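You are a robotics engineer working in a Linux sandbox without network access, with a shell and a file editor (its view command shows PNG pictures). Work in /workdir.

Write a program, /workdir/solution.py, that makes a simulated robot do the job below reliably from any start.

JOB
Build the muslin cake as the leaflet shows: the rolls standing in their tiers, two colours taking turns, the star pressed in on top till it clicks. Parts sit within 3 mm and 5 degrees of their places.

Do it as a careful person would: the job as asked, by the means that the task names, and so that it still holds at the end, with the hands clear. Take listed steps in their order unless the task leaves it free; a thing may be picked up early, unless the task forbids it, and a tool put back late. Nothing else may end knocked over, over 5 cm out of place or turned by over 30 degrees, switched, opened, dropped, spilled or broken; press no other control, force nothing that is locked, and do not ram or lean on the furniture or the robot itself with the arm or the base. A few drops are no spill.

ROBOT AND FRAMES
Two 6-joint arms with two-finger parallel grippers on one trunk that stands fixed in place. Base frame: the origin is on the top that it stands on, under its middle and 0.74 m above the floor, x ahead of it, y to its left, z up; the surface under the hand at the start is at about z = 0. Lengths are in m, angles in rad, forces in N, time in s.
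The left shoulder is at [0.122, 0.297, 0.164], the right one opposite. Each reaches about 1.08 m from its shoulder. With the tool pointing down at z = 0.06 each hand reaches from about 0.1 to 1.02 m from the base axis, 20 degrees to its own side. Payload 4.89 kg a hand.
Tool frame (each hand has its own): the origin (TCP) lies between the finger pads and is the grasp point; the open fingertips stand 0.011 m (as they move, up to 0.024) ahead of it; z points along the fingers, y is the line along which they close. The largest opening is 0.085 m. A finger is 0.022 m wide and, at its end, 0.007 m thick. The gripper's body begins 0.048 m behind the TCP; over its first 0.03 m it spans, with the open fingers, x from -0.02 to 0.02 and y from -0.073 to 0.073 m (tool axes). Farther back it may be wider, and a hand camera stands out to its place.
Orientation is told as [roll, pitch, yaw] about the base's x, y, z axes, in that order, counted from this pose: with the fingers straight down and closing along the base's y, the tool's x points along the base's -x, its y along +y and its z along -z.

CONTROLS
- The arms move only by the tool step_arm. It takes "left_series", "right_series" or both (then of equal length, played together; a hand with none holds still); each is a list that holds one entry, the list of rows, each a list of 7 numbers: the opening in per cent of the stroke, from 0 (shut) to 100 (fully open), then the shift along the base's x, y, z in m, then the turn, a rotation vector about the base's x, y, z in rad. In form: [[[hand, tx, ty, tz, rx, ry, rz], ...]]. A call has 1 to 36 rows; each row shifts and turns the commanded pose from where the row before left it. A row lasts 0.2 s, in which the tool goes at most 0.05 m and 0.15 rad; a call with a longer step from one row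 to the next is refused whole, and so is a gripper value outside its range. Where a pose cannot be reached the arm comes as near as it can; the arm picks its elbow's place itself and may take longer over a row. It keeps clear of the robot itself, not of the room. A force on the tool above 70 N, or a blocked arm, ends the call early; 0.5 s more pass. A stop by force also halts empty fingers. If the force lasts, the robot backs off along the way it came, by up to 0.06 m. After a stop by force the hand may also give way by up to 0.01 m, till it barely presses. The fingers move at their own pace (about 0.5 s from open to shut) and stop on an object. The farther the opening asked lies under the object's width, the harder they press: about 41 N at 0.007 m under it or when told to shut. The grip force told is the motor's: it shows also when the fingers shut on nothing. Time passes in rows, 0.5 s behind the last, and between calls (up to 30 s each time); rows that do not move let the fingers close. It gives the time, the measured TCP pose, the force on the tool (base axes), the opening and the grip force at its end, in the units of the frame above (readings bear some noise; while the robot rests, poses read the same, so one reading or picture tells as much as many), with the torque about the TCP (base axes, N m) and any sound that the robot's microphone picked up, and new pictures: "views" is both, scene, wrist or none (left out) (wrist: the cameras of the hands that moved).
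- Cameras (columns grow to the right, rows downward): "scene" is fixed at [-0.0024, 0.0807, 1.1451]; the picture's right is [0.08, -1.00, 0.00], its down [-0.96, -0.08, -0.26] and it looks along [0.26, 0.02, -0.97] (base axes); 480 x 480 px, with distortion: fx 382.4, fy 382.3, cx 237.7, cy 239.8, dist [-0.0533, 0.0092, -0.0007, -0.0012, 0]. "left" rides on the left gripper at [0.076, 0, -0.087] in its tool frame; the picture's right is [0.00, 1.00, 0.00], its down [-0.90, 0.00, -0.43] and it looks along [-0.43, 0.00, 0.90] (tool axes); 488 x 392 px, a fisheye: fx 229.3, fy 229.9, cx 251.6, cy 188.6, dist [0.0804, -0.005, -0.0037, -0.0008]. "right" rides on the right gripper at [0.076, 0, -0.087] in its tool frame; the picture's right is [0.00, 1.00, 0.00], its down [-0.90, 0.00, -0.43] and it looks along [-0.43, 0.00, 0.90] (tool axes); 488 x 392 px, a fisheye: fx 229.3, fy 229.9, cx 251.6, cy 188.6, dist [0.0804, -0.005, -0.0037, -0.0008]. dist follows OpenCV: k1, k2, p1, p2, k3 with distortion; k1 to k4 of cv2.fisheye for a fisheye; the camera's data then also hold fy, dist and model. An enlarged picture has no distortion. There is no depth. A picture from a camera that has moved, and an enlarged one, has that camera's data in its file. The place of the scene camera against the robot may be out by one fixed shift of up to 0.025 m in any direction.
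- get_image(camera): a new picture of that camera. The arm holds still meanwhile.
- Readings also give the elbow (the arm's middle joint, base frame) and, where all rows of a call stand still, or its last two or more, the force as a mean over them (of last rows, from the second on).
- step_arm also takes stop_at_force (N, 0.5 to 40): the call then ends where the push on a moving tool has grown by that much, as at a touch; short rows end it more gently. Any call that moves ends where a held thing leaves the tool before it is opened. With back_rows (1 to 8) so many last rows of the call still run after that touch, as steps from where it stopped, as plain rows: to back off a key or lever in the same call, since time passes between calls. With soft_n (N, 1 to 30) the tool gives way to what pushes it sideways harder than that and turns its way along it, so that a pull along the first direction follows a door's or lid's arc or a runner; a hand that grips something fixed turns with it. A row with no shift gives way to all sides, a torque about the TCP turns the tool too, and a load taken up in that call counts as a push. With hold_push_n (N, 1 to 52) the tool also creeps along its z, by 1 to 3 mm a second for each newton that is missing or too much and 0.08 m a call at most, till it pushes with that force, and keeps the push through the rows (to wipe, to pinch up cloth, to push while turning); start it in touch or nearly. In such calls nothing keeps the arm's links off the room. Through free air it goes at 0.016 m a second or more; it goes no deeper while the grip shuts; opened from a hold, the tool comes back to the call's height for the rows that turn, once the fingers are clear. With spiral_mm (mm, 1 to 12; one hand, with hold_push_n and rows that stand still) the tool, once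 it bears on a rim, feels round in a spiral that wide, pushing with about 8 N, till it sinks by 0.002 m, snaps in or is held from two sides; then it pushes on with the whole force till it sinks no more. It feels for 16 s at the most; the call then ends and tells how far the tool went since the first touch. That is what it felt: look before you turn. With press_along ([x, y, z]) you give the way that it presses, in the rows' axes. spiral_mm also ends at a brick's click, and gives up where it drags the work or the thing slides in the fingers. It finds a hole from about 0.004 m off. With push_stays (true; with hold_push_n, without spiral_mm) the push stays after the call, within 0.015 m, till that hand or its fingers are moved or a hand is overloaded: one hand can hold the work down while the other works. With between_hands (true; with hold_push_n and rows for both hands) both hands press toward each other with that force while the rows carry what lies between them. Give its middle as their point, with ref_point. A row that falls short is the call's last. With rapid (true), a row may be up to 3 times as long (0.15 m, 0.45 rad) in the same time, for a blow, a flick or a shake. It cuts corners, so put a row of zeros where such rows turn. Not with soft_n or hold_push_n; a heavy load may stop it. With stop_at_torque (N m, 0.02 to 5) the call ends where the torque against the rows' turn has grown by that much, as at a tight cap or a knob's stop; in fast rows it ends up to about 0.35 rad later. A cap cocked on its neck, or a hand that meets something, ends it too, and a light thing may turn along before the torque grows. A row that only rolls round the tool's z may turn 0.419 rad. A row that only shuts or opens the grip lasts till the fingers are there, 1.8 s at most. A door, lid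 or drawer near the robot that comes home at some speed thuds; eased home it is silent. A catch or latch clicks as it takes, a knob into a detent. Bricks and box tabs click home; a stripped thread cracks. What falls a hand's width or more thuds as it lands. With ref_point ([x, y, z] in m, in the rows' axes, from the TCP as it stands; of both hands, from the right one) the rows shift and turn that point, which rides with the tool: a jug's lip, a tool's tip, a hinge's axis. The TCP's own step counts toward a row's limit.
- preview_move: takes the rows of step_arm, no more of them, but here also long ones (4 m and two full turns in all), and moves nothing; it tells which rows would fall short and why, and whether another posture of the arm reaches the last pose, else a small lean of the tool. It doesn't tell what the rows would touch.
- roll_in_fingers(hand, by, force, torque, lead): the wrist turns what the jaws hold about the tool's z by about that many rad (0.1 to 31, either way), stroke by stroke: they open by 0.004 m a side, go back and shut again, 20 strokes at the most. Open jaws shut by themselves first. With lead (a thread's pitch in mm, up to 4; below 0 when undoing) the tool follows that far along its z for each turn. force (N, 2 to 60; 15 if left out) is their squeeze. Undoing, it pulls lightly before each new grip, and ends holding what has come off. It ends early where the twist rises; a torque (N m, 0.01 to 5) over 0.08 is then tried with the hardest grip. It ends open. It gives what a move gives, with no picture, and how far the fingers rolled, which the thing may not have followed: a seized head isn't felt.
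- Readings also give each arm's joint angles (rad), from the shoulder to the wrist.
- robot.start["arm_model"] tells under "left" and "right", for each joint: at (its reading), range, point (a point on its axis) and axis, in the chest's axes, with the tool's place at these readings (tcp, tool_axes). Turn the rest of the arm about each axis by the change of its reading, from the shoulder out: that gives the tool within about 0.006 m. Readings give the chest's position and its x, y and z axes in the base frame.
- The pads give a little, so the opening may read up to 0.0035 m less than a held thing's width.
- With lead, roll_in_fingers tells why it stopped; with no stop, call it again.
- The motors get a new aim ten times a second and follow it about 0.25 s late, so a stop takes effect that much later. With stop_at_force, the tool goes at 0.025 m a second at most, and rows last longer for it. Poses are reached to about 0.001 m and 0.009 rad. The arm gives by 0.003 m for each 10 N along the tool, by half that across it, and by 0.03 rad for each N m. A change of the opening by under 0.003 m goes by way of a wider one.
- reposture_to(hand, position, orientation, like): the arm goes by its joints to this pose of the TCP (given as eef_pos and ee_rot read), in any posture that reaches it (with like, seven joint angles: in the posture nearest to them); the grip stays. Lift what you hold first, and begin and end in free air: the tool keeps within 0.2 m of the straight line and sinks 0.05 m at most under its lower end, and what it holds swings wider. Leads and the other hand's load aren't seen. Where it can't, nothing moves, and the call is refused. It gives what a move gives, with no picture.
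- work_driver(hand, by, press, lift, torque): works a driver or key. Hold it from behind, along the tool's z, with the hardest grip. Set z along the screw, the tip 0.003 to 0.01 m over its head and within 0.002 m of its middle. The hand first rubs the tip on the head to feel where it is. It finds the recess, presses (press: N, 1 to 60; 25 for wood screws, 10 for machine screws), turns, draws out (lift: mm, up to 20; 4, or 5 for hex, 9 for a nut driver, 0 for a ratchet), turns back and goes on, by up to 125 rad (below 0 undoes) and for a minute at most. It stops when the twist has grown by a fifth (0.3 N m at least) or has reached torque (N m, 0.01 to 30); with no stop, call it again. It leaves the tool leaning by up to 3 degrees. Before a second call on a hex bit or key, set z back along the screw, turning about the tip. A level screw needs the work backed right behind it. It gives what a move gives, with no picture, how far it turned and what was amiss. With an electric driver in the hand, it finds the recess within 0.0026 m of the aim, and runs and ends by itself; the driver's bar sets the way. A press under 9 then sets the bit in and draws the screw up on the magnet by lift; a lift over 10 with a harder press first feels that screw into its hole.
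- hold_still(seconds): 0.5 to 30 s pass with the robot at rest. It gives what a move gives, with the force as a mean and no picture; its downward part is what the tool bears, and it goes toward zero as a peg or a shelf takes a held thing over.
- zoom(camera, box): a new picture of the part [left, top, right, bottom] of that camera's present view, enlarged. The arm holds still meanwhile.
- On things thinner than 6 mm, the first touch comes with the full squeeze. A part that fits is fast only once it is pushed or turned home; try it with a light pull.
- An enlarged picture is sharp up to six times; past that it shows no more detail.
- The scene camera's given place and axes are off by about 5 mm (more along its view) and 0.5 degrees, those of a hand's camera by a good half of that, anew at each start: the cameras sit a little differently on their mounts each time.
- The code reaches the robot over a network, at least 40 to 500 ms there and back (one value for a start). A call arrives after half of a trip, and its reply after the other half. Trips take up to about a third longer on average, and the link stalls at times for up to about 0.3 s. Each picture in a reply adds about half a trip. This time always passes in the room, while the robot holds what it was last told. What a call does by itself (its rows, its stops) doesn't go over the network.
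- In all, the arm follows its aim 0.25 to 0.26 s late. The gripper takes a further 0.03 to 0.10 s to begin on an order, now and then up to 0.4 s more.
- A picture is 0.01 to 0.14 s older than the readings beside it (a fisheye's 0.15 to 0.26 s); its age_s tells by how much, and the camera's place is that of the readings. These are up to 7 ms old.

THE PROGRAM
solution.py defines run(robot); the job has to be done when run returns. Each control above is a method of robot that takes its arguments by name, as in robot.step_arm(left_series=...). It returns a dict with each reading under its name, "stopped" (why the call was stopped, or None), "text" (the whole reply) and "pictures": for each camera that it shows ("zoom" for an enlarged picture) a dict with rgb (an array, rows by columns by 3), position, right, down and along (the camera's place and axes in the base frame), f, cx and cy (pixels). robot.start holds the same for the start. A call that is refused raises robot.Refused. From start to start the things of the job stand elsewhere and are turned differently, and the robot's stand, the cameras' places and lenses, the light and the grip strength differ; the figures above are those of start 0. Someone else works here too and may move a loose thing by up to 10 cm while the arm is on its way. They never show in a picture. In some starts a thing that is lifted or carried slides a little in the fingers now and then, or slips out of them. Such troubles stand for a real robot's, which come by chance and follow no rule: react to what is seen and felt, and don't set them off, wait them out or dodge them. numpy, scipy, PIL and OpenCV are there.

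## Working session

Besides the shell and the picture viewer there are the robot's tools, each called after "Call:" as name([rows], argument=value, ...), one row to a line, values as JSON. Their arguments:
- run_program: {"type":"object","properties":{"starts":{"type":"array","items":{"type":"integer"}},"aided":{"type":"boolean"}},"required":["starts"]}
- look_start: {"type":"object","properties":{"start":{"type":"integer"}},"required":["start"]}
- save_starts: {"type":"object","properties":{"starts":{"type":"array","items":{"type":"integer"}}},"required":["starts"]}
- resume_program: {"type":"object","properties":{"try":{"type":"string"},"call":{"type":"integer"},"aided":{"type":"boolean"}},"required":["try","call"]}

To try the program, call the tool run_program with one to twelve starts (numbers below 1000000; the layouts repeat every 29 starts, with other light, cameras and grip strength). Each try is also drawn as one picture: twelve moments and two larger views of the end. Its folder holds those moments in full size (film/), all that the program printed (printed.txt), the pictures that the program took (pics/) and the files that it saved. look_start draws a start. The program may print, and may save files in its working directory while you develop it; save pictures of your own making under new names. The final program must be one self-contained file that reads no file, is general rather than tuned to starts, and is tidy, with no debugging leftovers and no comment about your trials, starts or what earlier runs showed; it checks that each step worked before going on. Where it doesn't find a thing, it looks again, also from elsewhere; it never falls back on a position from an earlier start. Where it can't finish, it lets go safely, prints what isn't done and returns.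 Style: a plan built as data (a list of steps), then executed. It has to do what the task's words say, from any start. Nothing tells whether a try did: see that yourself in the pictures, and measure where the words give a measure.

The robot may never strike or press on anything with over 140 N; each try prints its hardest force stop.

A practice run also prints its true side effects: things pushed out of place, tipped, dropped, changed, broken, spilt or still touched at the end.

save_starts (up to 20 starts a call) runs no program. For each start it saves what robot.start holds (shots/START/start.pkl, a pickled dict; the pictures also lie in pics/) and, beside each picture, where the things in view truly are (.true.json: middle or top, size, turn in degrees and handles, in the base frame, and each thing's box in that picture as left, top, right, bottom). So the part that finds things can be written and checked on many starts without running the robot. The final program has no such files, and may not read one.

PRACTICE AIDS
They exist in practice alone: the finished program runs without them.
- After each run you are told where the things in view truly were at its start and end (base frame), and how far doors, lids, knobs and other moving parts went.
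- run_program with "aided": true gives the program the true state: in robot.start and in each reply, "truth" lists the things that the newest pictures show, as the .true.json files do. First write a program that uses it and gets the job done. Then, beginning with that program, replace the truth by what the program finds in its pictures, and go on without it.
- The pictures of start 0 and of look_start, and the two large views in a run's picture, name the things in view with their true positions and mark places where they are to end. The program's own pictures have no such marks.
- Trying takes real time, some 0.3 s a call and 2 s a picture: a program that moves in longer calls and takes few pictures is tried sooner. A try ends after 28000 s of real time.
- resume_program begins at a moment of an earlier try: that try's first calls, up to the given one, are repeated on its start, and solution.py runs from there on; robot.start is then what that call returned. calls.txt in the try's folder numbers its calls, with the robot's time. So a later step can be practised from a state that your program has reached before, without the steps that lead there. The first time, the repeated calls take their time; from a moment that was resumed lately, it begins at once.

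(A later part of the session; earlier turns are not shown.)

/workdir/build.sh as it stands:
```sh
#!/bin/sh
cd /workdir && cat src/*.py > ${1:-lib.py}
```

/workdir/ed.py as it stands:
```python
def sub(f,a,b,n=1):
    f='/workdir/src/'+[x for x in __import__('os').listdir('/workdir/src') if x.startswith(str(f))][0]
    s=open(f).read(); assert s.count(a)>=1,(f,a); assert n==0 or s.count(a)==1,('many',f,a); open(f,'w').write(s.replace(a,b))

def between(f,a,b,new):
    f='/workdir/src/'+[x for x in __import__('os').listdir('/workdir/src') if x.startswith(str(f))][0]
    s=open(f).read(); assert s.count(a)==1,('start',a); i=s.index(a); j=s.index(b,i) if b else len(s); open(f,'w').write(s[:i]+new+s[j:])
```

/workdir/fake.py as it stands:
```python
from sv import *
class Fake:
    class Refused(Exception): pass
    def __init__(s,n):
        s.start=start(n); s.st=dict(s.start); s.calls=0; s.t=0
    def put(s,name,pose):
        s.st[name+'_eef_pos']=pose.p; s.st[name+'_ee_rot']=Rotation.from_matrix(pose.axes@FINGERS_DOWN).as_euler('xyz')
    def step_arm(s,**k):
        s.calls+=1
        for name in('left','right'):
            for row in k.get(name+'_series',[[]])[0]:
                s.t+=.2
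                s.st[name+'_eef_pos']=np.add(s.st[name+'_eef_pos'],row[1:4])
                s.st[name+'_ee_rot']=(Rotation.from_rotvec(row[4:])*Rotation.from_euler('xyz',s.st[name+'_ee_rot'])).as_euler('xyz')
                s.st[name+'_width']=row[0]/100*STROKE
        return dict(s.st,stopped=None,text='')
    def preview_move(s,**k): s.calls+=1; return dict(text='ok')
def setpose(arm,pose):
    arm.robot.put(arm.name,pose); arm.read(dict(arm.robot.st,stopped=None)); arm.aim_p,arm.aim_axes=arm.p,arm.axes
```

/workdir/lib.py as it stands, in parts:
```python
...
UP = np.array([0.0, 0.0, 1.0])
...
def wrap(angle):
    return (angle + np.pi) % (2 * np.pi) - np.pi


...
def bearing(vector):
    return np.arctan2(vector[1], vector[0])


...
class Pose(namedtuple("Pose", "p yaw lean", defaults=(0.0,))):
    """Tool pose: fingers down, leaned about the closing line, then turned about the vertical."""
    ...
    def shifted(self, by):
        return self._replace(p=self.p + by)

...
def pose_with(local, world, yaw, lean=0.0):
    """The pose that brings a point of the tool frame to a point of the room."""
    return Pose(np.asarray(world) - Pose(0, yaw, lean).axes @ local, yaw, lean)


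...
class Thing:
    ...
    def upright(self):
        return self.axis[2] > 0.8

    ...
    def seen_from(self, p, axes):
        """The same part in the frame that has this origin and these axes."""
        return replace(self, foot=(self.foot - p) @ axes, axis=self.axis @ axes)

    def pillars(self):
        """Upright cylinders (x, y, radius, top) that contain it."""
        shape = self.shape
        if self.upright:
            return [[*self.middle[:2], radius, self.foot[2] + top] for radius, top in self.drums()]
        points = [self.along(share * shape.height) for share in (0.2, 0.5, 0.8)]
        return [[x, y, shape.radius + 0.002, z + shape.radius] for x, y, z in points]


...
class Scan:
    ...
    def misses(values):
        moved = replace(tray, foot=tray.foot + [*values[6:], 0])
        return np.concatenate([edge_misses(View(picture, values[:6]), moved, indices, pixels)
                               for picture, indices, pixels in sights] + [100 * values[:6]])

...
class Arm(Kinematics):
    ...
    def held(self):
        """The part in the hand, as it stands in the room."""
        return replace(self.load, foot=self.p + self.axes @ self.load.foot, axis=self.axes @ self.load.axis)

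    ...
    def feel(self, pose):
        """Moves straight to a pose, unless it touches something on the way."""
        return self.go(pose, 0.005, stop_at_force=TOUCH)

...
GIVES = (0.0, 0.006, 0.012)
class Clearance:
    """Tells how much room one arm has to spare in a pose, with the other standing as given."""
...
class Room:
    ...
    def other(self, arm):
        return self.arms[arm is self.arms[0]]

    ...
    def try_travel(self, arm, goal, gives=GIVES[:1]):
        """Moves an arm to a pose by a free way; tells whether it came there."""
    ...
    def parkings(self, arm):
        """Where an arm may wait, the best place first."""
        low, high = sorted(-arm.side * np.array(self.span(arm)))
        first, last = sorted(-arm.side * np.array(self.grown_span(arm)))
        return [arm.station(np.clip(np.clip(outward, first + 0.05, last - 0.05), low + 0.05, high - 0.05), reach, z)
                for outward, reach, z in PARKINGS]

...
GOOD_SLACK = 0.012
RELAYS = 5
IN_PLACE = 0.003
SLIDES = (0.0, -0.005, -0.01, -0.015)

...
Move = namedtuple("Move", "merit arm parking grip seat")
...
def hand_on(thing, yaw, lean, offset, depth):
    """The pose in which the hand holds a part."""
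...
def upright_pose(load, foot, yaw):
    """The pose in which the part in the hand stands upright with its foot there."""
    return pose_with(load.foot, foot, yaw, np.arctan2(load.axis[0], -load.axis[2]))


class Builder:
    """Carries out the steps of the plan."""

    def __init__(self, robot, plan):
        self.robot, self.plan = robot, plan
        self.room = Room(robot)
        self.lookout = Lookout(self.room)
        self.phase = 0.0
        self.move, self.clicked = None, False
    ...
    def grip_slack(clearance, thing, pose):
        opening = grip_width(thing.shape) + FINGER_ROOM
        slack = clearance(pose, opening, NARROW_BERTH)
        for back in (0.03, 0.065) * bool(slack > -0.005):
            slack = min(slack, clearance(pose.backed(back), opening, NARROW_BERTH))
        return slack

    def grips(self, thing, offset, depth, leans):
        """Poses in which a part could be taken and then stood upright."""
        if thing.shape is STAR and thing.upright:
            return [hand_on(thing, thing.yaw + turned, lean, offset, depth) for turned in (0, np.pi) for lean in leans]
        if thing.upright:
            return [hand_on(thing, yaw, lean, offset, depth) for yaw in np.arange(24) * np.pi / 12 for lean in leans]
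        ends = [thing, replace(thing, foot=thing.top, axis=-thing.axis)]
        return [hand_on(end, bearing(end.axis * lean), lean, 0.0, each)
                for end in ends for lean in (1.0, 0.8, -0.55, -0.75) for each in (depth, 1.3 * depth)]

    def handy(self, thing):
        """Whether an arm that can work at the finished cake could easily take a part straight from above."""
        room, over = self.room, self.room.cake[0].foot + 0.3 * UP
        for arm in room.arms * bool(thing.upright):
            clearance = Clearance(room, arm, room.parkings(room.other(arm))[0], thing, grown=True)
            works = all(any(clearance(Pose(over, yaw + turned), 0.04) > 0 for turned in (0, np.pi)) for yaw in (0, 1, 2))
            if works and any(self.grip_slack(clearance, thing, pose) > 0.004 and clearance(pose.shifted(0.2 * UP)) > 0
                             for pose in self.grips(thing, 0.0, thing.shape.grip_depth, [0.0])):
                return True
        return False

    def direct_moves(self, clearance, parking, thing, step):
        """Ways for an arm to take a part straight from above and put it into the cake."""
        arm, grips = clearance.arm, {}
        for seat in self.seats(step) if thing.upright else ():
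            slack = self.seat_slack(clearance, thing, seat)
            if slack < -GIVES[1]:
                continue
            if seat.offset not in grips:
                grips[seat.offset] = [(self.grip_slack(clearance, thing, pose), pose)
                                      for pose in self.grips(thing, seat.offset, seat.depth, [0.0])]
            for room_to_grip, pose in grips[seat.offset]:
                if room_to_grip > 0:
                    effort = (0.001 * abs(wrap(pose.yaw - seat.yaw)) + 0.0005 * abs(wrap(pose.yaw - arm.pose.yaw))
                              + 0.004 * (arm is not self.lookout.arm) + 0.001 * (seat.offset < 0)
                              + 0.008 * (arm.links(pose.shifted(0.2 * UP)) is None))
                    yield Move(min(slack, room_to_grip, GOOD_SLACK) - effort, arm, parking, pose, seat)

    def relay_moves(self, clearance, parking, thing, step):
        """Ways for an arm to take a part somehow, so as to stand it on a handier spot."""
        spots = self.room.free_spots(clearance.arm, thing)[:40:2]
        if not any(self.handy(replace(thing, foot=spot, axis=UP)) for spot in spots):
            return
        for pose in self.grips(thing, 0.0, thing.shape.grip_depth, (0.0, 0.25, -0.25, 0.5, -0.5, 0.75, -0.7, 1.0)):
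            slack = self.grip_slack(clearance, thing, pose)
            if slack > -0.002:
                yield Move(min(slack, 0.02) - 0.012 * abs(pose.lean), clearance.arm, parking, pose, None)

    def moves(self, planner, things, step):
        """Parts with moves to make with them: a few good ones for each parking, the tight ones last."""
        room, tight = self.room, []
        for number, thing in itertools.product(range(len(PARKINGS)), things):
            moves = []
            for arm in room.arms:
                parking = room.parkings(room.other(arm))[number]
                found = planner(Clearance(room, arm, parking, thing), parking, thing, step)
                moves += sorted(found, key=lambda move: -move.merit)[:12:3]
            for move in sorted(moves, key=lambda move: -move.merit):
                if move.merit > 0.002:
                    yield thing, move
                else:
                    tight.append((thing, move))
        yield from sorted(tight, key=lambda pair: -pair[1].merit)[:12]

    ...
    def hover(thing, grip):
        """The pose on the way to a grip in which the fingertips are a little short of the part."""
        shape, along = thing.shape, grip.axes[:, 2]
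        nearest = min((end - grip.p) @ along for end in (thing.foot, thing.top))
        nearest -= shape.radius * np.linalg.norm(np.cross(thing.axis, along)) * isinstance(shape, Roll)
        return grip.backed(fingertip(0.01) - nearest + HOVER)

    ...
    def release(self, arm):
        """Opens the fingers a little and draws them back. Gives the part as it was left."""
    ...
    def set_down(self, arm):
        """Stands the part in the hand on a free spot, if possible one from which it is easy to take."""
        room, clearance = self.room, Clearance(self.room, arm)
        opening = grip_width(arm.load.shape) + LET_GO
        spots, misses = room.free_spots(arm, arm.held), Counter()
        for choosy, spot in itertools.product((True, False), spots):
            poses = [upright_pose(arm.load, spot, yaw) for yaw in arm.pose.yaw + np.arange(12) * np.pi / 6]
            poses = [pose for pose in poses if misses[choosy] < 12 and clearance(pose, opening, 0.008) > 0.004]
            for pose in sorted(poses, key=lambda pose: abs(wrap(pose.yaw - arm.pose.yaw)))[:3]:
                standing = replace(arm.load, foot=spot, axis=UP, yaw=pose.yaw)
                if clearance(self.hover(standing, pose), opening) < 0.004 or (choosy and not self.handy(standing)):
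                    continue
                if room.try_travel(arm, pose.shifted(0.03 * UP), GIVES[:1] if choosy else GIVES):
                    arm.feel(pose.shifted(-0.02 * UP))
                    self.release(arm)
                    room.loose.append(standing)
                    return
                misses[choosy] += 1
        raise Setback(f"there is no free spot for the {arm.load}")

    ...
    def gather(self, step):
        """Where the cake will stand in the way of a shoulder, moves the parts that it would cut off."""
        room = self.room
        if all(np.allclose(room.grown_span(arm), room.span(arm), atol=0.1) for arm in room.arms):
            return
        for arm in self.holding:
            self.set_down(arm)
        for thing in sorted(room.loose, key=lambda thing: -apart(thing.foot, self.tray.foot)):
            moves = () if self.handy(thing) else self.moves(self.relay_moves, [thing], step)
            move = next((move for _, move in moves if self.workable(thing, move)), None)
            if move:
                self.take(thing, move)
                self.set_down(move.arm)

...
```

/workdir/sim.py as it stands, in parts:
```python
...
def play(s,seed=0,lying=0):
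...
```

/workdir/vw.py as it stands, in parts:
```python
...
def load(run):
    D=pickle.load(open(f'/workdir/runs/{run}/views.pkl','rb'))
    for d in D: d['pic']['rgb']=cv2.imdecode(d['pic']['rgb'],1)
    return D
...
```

```bash
cd /workdir && python3 - <<'E'
from ed import sub,between
sub(15,'''    def pillars(self):''','''    def held_in(self, p, axes):
        """The part, told in the frame that has this origin and these axes, as it stands in the room."""
        return replace(self, foot=p + axes @ self.foot, axis=axes @ self.axis)

    def pillars(self):''')
sub(50,'return replace(self.load, foot=self.p + self.axes @ self.load.foot, axis=self.axes @ self.load.axis)','return self.load.held_in(self.p, self.axes)')
sub(80,'''class Builder:''','''def resting_pose(load, spot, yaw):
    """The pose in which the part in the hand stands on a spot; or lies there, if the hand cannot lean so far."""
    pose = upright_pose(load, spot, yaw)
    if abs(pose.lean) < 1.1:
        return pose
    return pose_with(load.middle, spot + load.shape.radius * UP, yaw, pose.lean - np.sign(pose.lean) * np.pi / 2)


class Builder:''')
sub(80,'RELAYS = 5\n','RELAYS = 5\nLEANS, LYING_LEANS = (0.0, 0.25, -0.25, 0.5, -0.5, 0.75, -0.7, 1.0), (1.0, 0.8, -0.55, -0.75)\n')
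sub(80,'''        return [hand_on(end, bearing(end.axis * lean), lean, 0.0, each)
                for end in ends for lean in (1.0, 0.8, -0.55, -0.75) for each in (depth, 1.3 * depth)]''','''        return [hand_on(end, bearing(end.axis) + np.pi * (lean < 0), lean, 0.0, each)
                for end in ends for lean in leans for each in (depth, 1.3 * depth)]''')
sub(80,'"""Poses in which a part could be taken and then stood upright."""','"""Poses in which a part could be taken."""')
between(80,'    def handy(self, thing):','    def direct_moves','''    def handy(self, thing):
        """Whether an arm that can work at the finished cake could easily take a part: a standing one
        straight from above, a lying one so that it can stand it up."""
        room, over = self.room, self.room.cake[0].foot + 0.3 * UP
        poses = self.grips(thing, 0.0, thing.shape.grip_depth, [0.0] if thing.upright else LYING_LEANS)
        for arm in room.arms:
            clearance = Clearance(room, arm, room.parkings(room.other(arm))[0], thing, grown=True)
            works = all(any(clearance(Pose(over, yaw + turned), 0.04) > 0 for turned in (0, np.pi)) for yaw in (0, 1, 2))
            if works and any(self.grip_slack(clearance, thing, pose) > 0.004 and clearance(pose.shifted(0.2 * UP)) > 0
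                             for pose in poses):
                return True
        return False

''')
between(80,'        for pose in self.grips(thing, 0.0, thing.shape.grip_depth, (0.0, 0.25','    def moves(','''        for pose in self.grips(thing, 0.0, thing.shape.grip_depth, LEANS if thing.upright else (*LYING_LEANS, 0.0)):
            slack = self.grip_slack(clearance, thing, pose)
            lean = max(abs(pose.lean), abs(upright_pose(thing.seen_from(pose.p, pose.axes), thing.foot, 0.0).lean))
            if slack > -0.002:
                yield Move(min(slack, 0.02) - 0.012 * min(lean, np.pi - lean), clearance.arm, parking, pose, None)

''')
between(80,'            poses = [upright_pose(arm.load, spot, yaw) for yaw in arm.pose.yaw','                misses[choosy] += 1','''            poses = [resting_pose(arm.load, spot, yaw) for yaw in arm.pose.yaw + np.arange(12) * np.pi / 6]
            poses = [pose for pose in poses if misses[choosy] < 12 and clearance(pose, opening, 0.008) > 0.001]
            for pose in sorted(poses, key=lambda pose: abs(wrap(pose.yaw - arm.pose.yaw)))[:4]:
                left = replace(arm.load.held_in(pose.p, pose.axes), yaw=pose.yaw)
                if clearance(self.hover(left, pose), opening) < 0.004 or (choosy and not self.handy(left)):
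                    continue
                if room.try_travel(arm, pose.shifted(0.03 * UP), GIVES[:1] if choosy else GIVES):
                    arm.feel(pose.shifted(-0.02 * UP))
                    self.release(arm)
                    room.loose.append(left)
                    return
''')
sub(80,'"""Stands the part in the hand on a free spot, if possible','"""Puts the part in the hand on a free spot, if possible')
sub(80,'''            if not self.handy''','''            if not self.handy''') if False else None
sub(80,'moves = () if self.handy(thing) else','moves = () if thing.upright and self.handy(thing) else')
E
./build.sh; export OMP_NUM_THREADS=1; (timeout 570 python3 sim.py 18,4,2 2,5,5 3,5,5 4,5,5 6,5,5 7,5,5 8,5,5 11,5,5 9,5,3 > /tmp/a.txt 2>&1 &  timeout 570 python3 sim.py 12,5,5 15,5,5 17,5,5 19,5,5 0,5,5 1,5,5 5,5,5 10,5,5 14,5,5 16,0,3 > /tmp/b.txt 2>&1; wait); cat /tmp/a.txt /tmp/b.txt
```

```text
18 4 2 board [0.31 0.7 ] ok ph 0 relays 4 sim 469 cpu 173
2 5 5 board [ 0.3  -0.05] ok ph 0 relays 7 sim 586 cpu 26
3 5 5 board [0.31 0.02] ok ph 0 relays 7 sim 567 cpu 25
4 5 5 board [ 0.25 -0.15] ok ph 0 relays 8 sim 603 cpu 27
6 5 5 board [0.31 0.07] ok ph 0 relays 6 sim 570 cpu 21
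7 5 5 board [ 0.25 -0.05] ok ph 0 relays 7 sim 648 cpu 30
8 5 5 board [ 0.27 -0.05] ok ph 0 relays 8 sim 583 cpu 108
12 5 5 board [0.4  0.02] ok ph 0 relays 5 sim 589 cpu 21
15 5 5 board [ 0.33 -0.11] ok ph 0 relays 5 sim 597 cpu 28
17 5 5 board [ 0.34 -0.05] ok ph 0 relays 6 sim 637 cpu 166
19 5 5 board [0.3  0.01] ok ph 0 relays 6 sim 578 cpu 23
0 5 5 board [0.19 0.16] ok ph 20 relays 12 sim 658 cpu 46
1 5 5 board [0.44 0.51] ok ph 0 relays 7 sim 557 cpu 166
5 5 5 board [ 0.2  -0.06] ok ph 0 relays 5 sim 551 cpu 22
10 5 5 board [0.23 0.06] ok ph 0 relays 7 sim 618 cpu 39
```

```bash
cd /workdir; export OMP_NUM_THREADS=1; cat > t_prof.py <<'E'
from sim import *
import lib
def timed(n):
    f=getattr(Builder,n)
    def g(self,*a):
        t=time.process_time(); 
        try: r=f(self,*a)
        finally:
            dt=time.process_time()-t
            if dt>4: print(n,'%.0f s'%dt,[(str(x),np.round(x.middle,3),x.upright) for x in self.room.loose[-1:]],flush=True)
        return r
    setattr(Builder,n,g)
for n in('choose','set_down','gather','turn_pattern'): timed(n)
play(*map(int,sys.argv[1].split(',')))
E
(timeout 300 python3 t_prof.py 18,4,2 > /tmp/a.txt 2>&1 & timeout 300 python3 t_prof.py 14,5,5 > /tmp/b.txt 2>&1; wait); cat /tmp/a.txt /tmp/b.txt
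```

```text
set_down 125 s [('yellow face cloth', array([0.42 , 0.84 , 0.016]), np.False_)]
18 4 2 board [0.31 0.7 ] ok ph 0 relays 4 sim 469 cpu 136
choose 17 s [('star', array([0.089, 0.278, 0.04 ]), np.True_)]
set_down 53 s [('green face cloth', array([ 0.44 , -0.015,  0.016]), np.False_)]
set_down 53 s [('green face cloth', array([0.38 , 0.065, 0.016]), np.False_)]
14 5 5 board [ 0.28 -0.08] ok ph 0 relays 10 sim 616 cpu 138
```

```bash
cd /workdir && ls && wc -l src/*.py
```

```text
bench.py
build.sh
dev.py
ed.py
explib.py
fake.py
known.py
lay.py
lg.sh
lib.py
meas.py
mkdev.sh
mkx.sh
mont.py
pics
runs
shots
sim.py
solution.py
spi.py
src
src_015
start0
sv.py
t_a.py
t_bias.py
t_cov.py
t_crop.py
t_dbg.py
t_depth.py
t_dims.py
t_ly.py
t_m.py
t_prof.py
t_ring.py
t_ring2.py
t_ring3.py
t_scan.py
t_slide.py
t_star2.py
t_tier.py
t_w.py
t_white.py
vw.py
x1.py
x2.py
  217 src/10_body.py
   89 src/15_parts.py
  115 src/20_view.py
  130 src/30_scan.py
  205 src/40_fit.py
  167 src/50_arm.py
  164 src/60_room.py
  217 src/70_lookout.py
  573 src/80_builder.py
   38 src/90_plan.py
 1915 total
```

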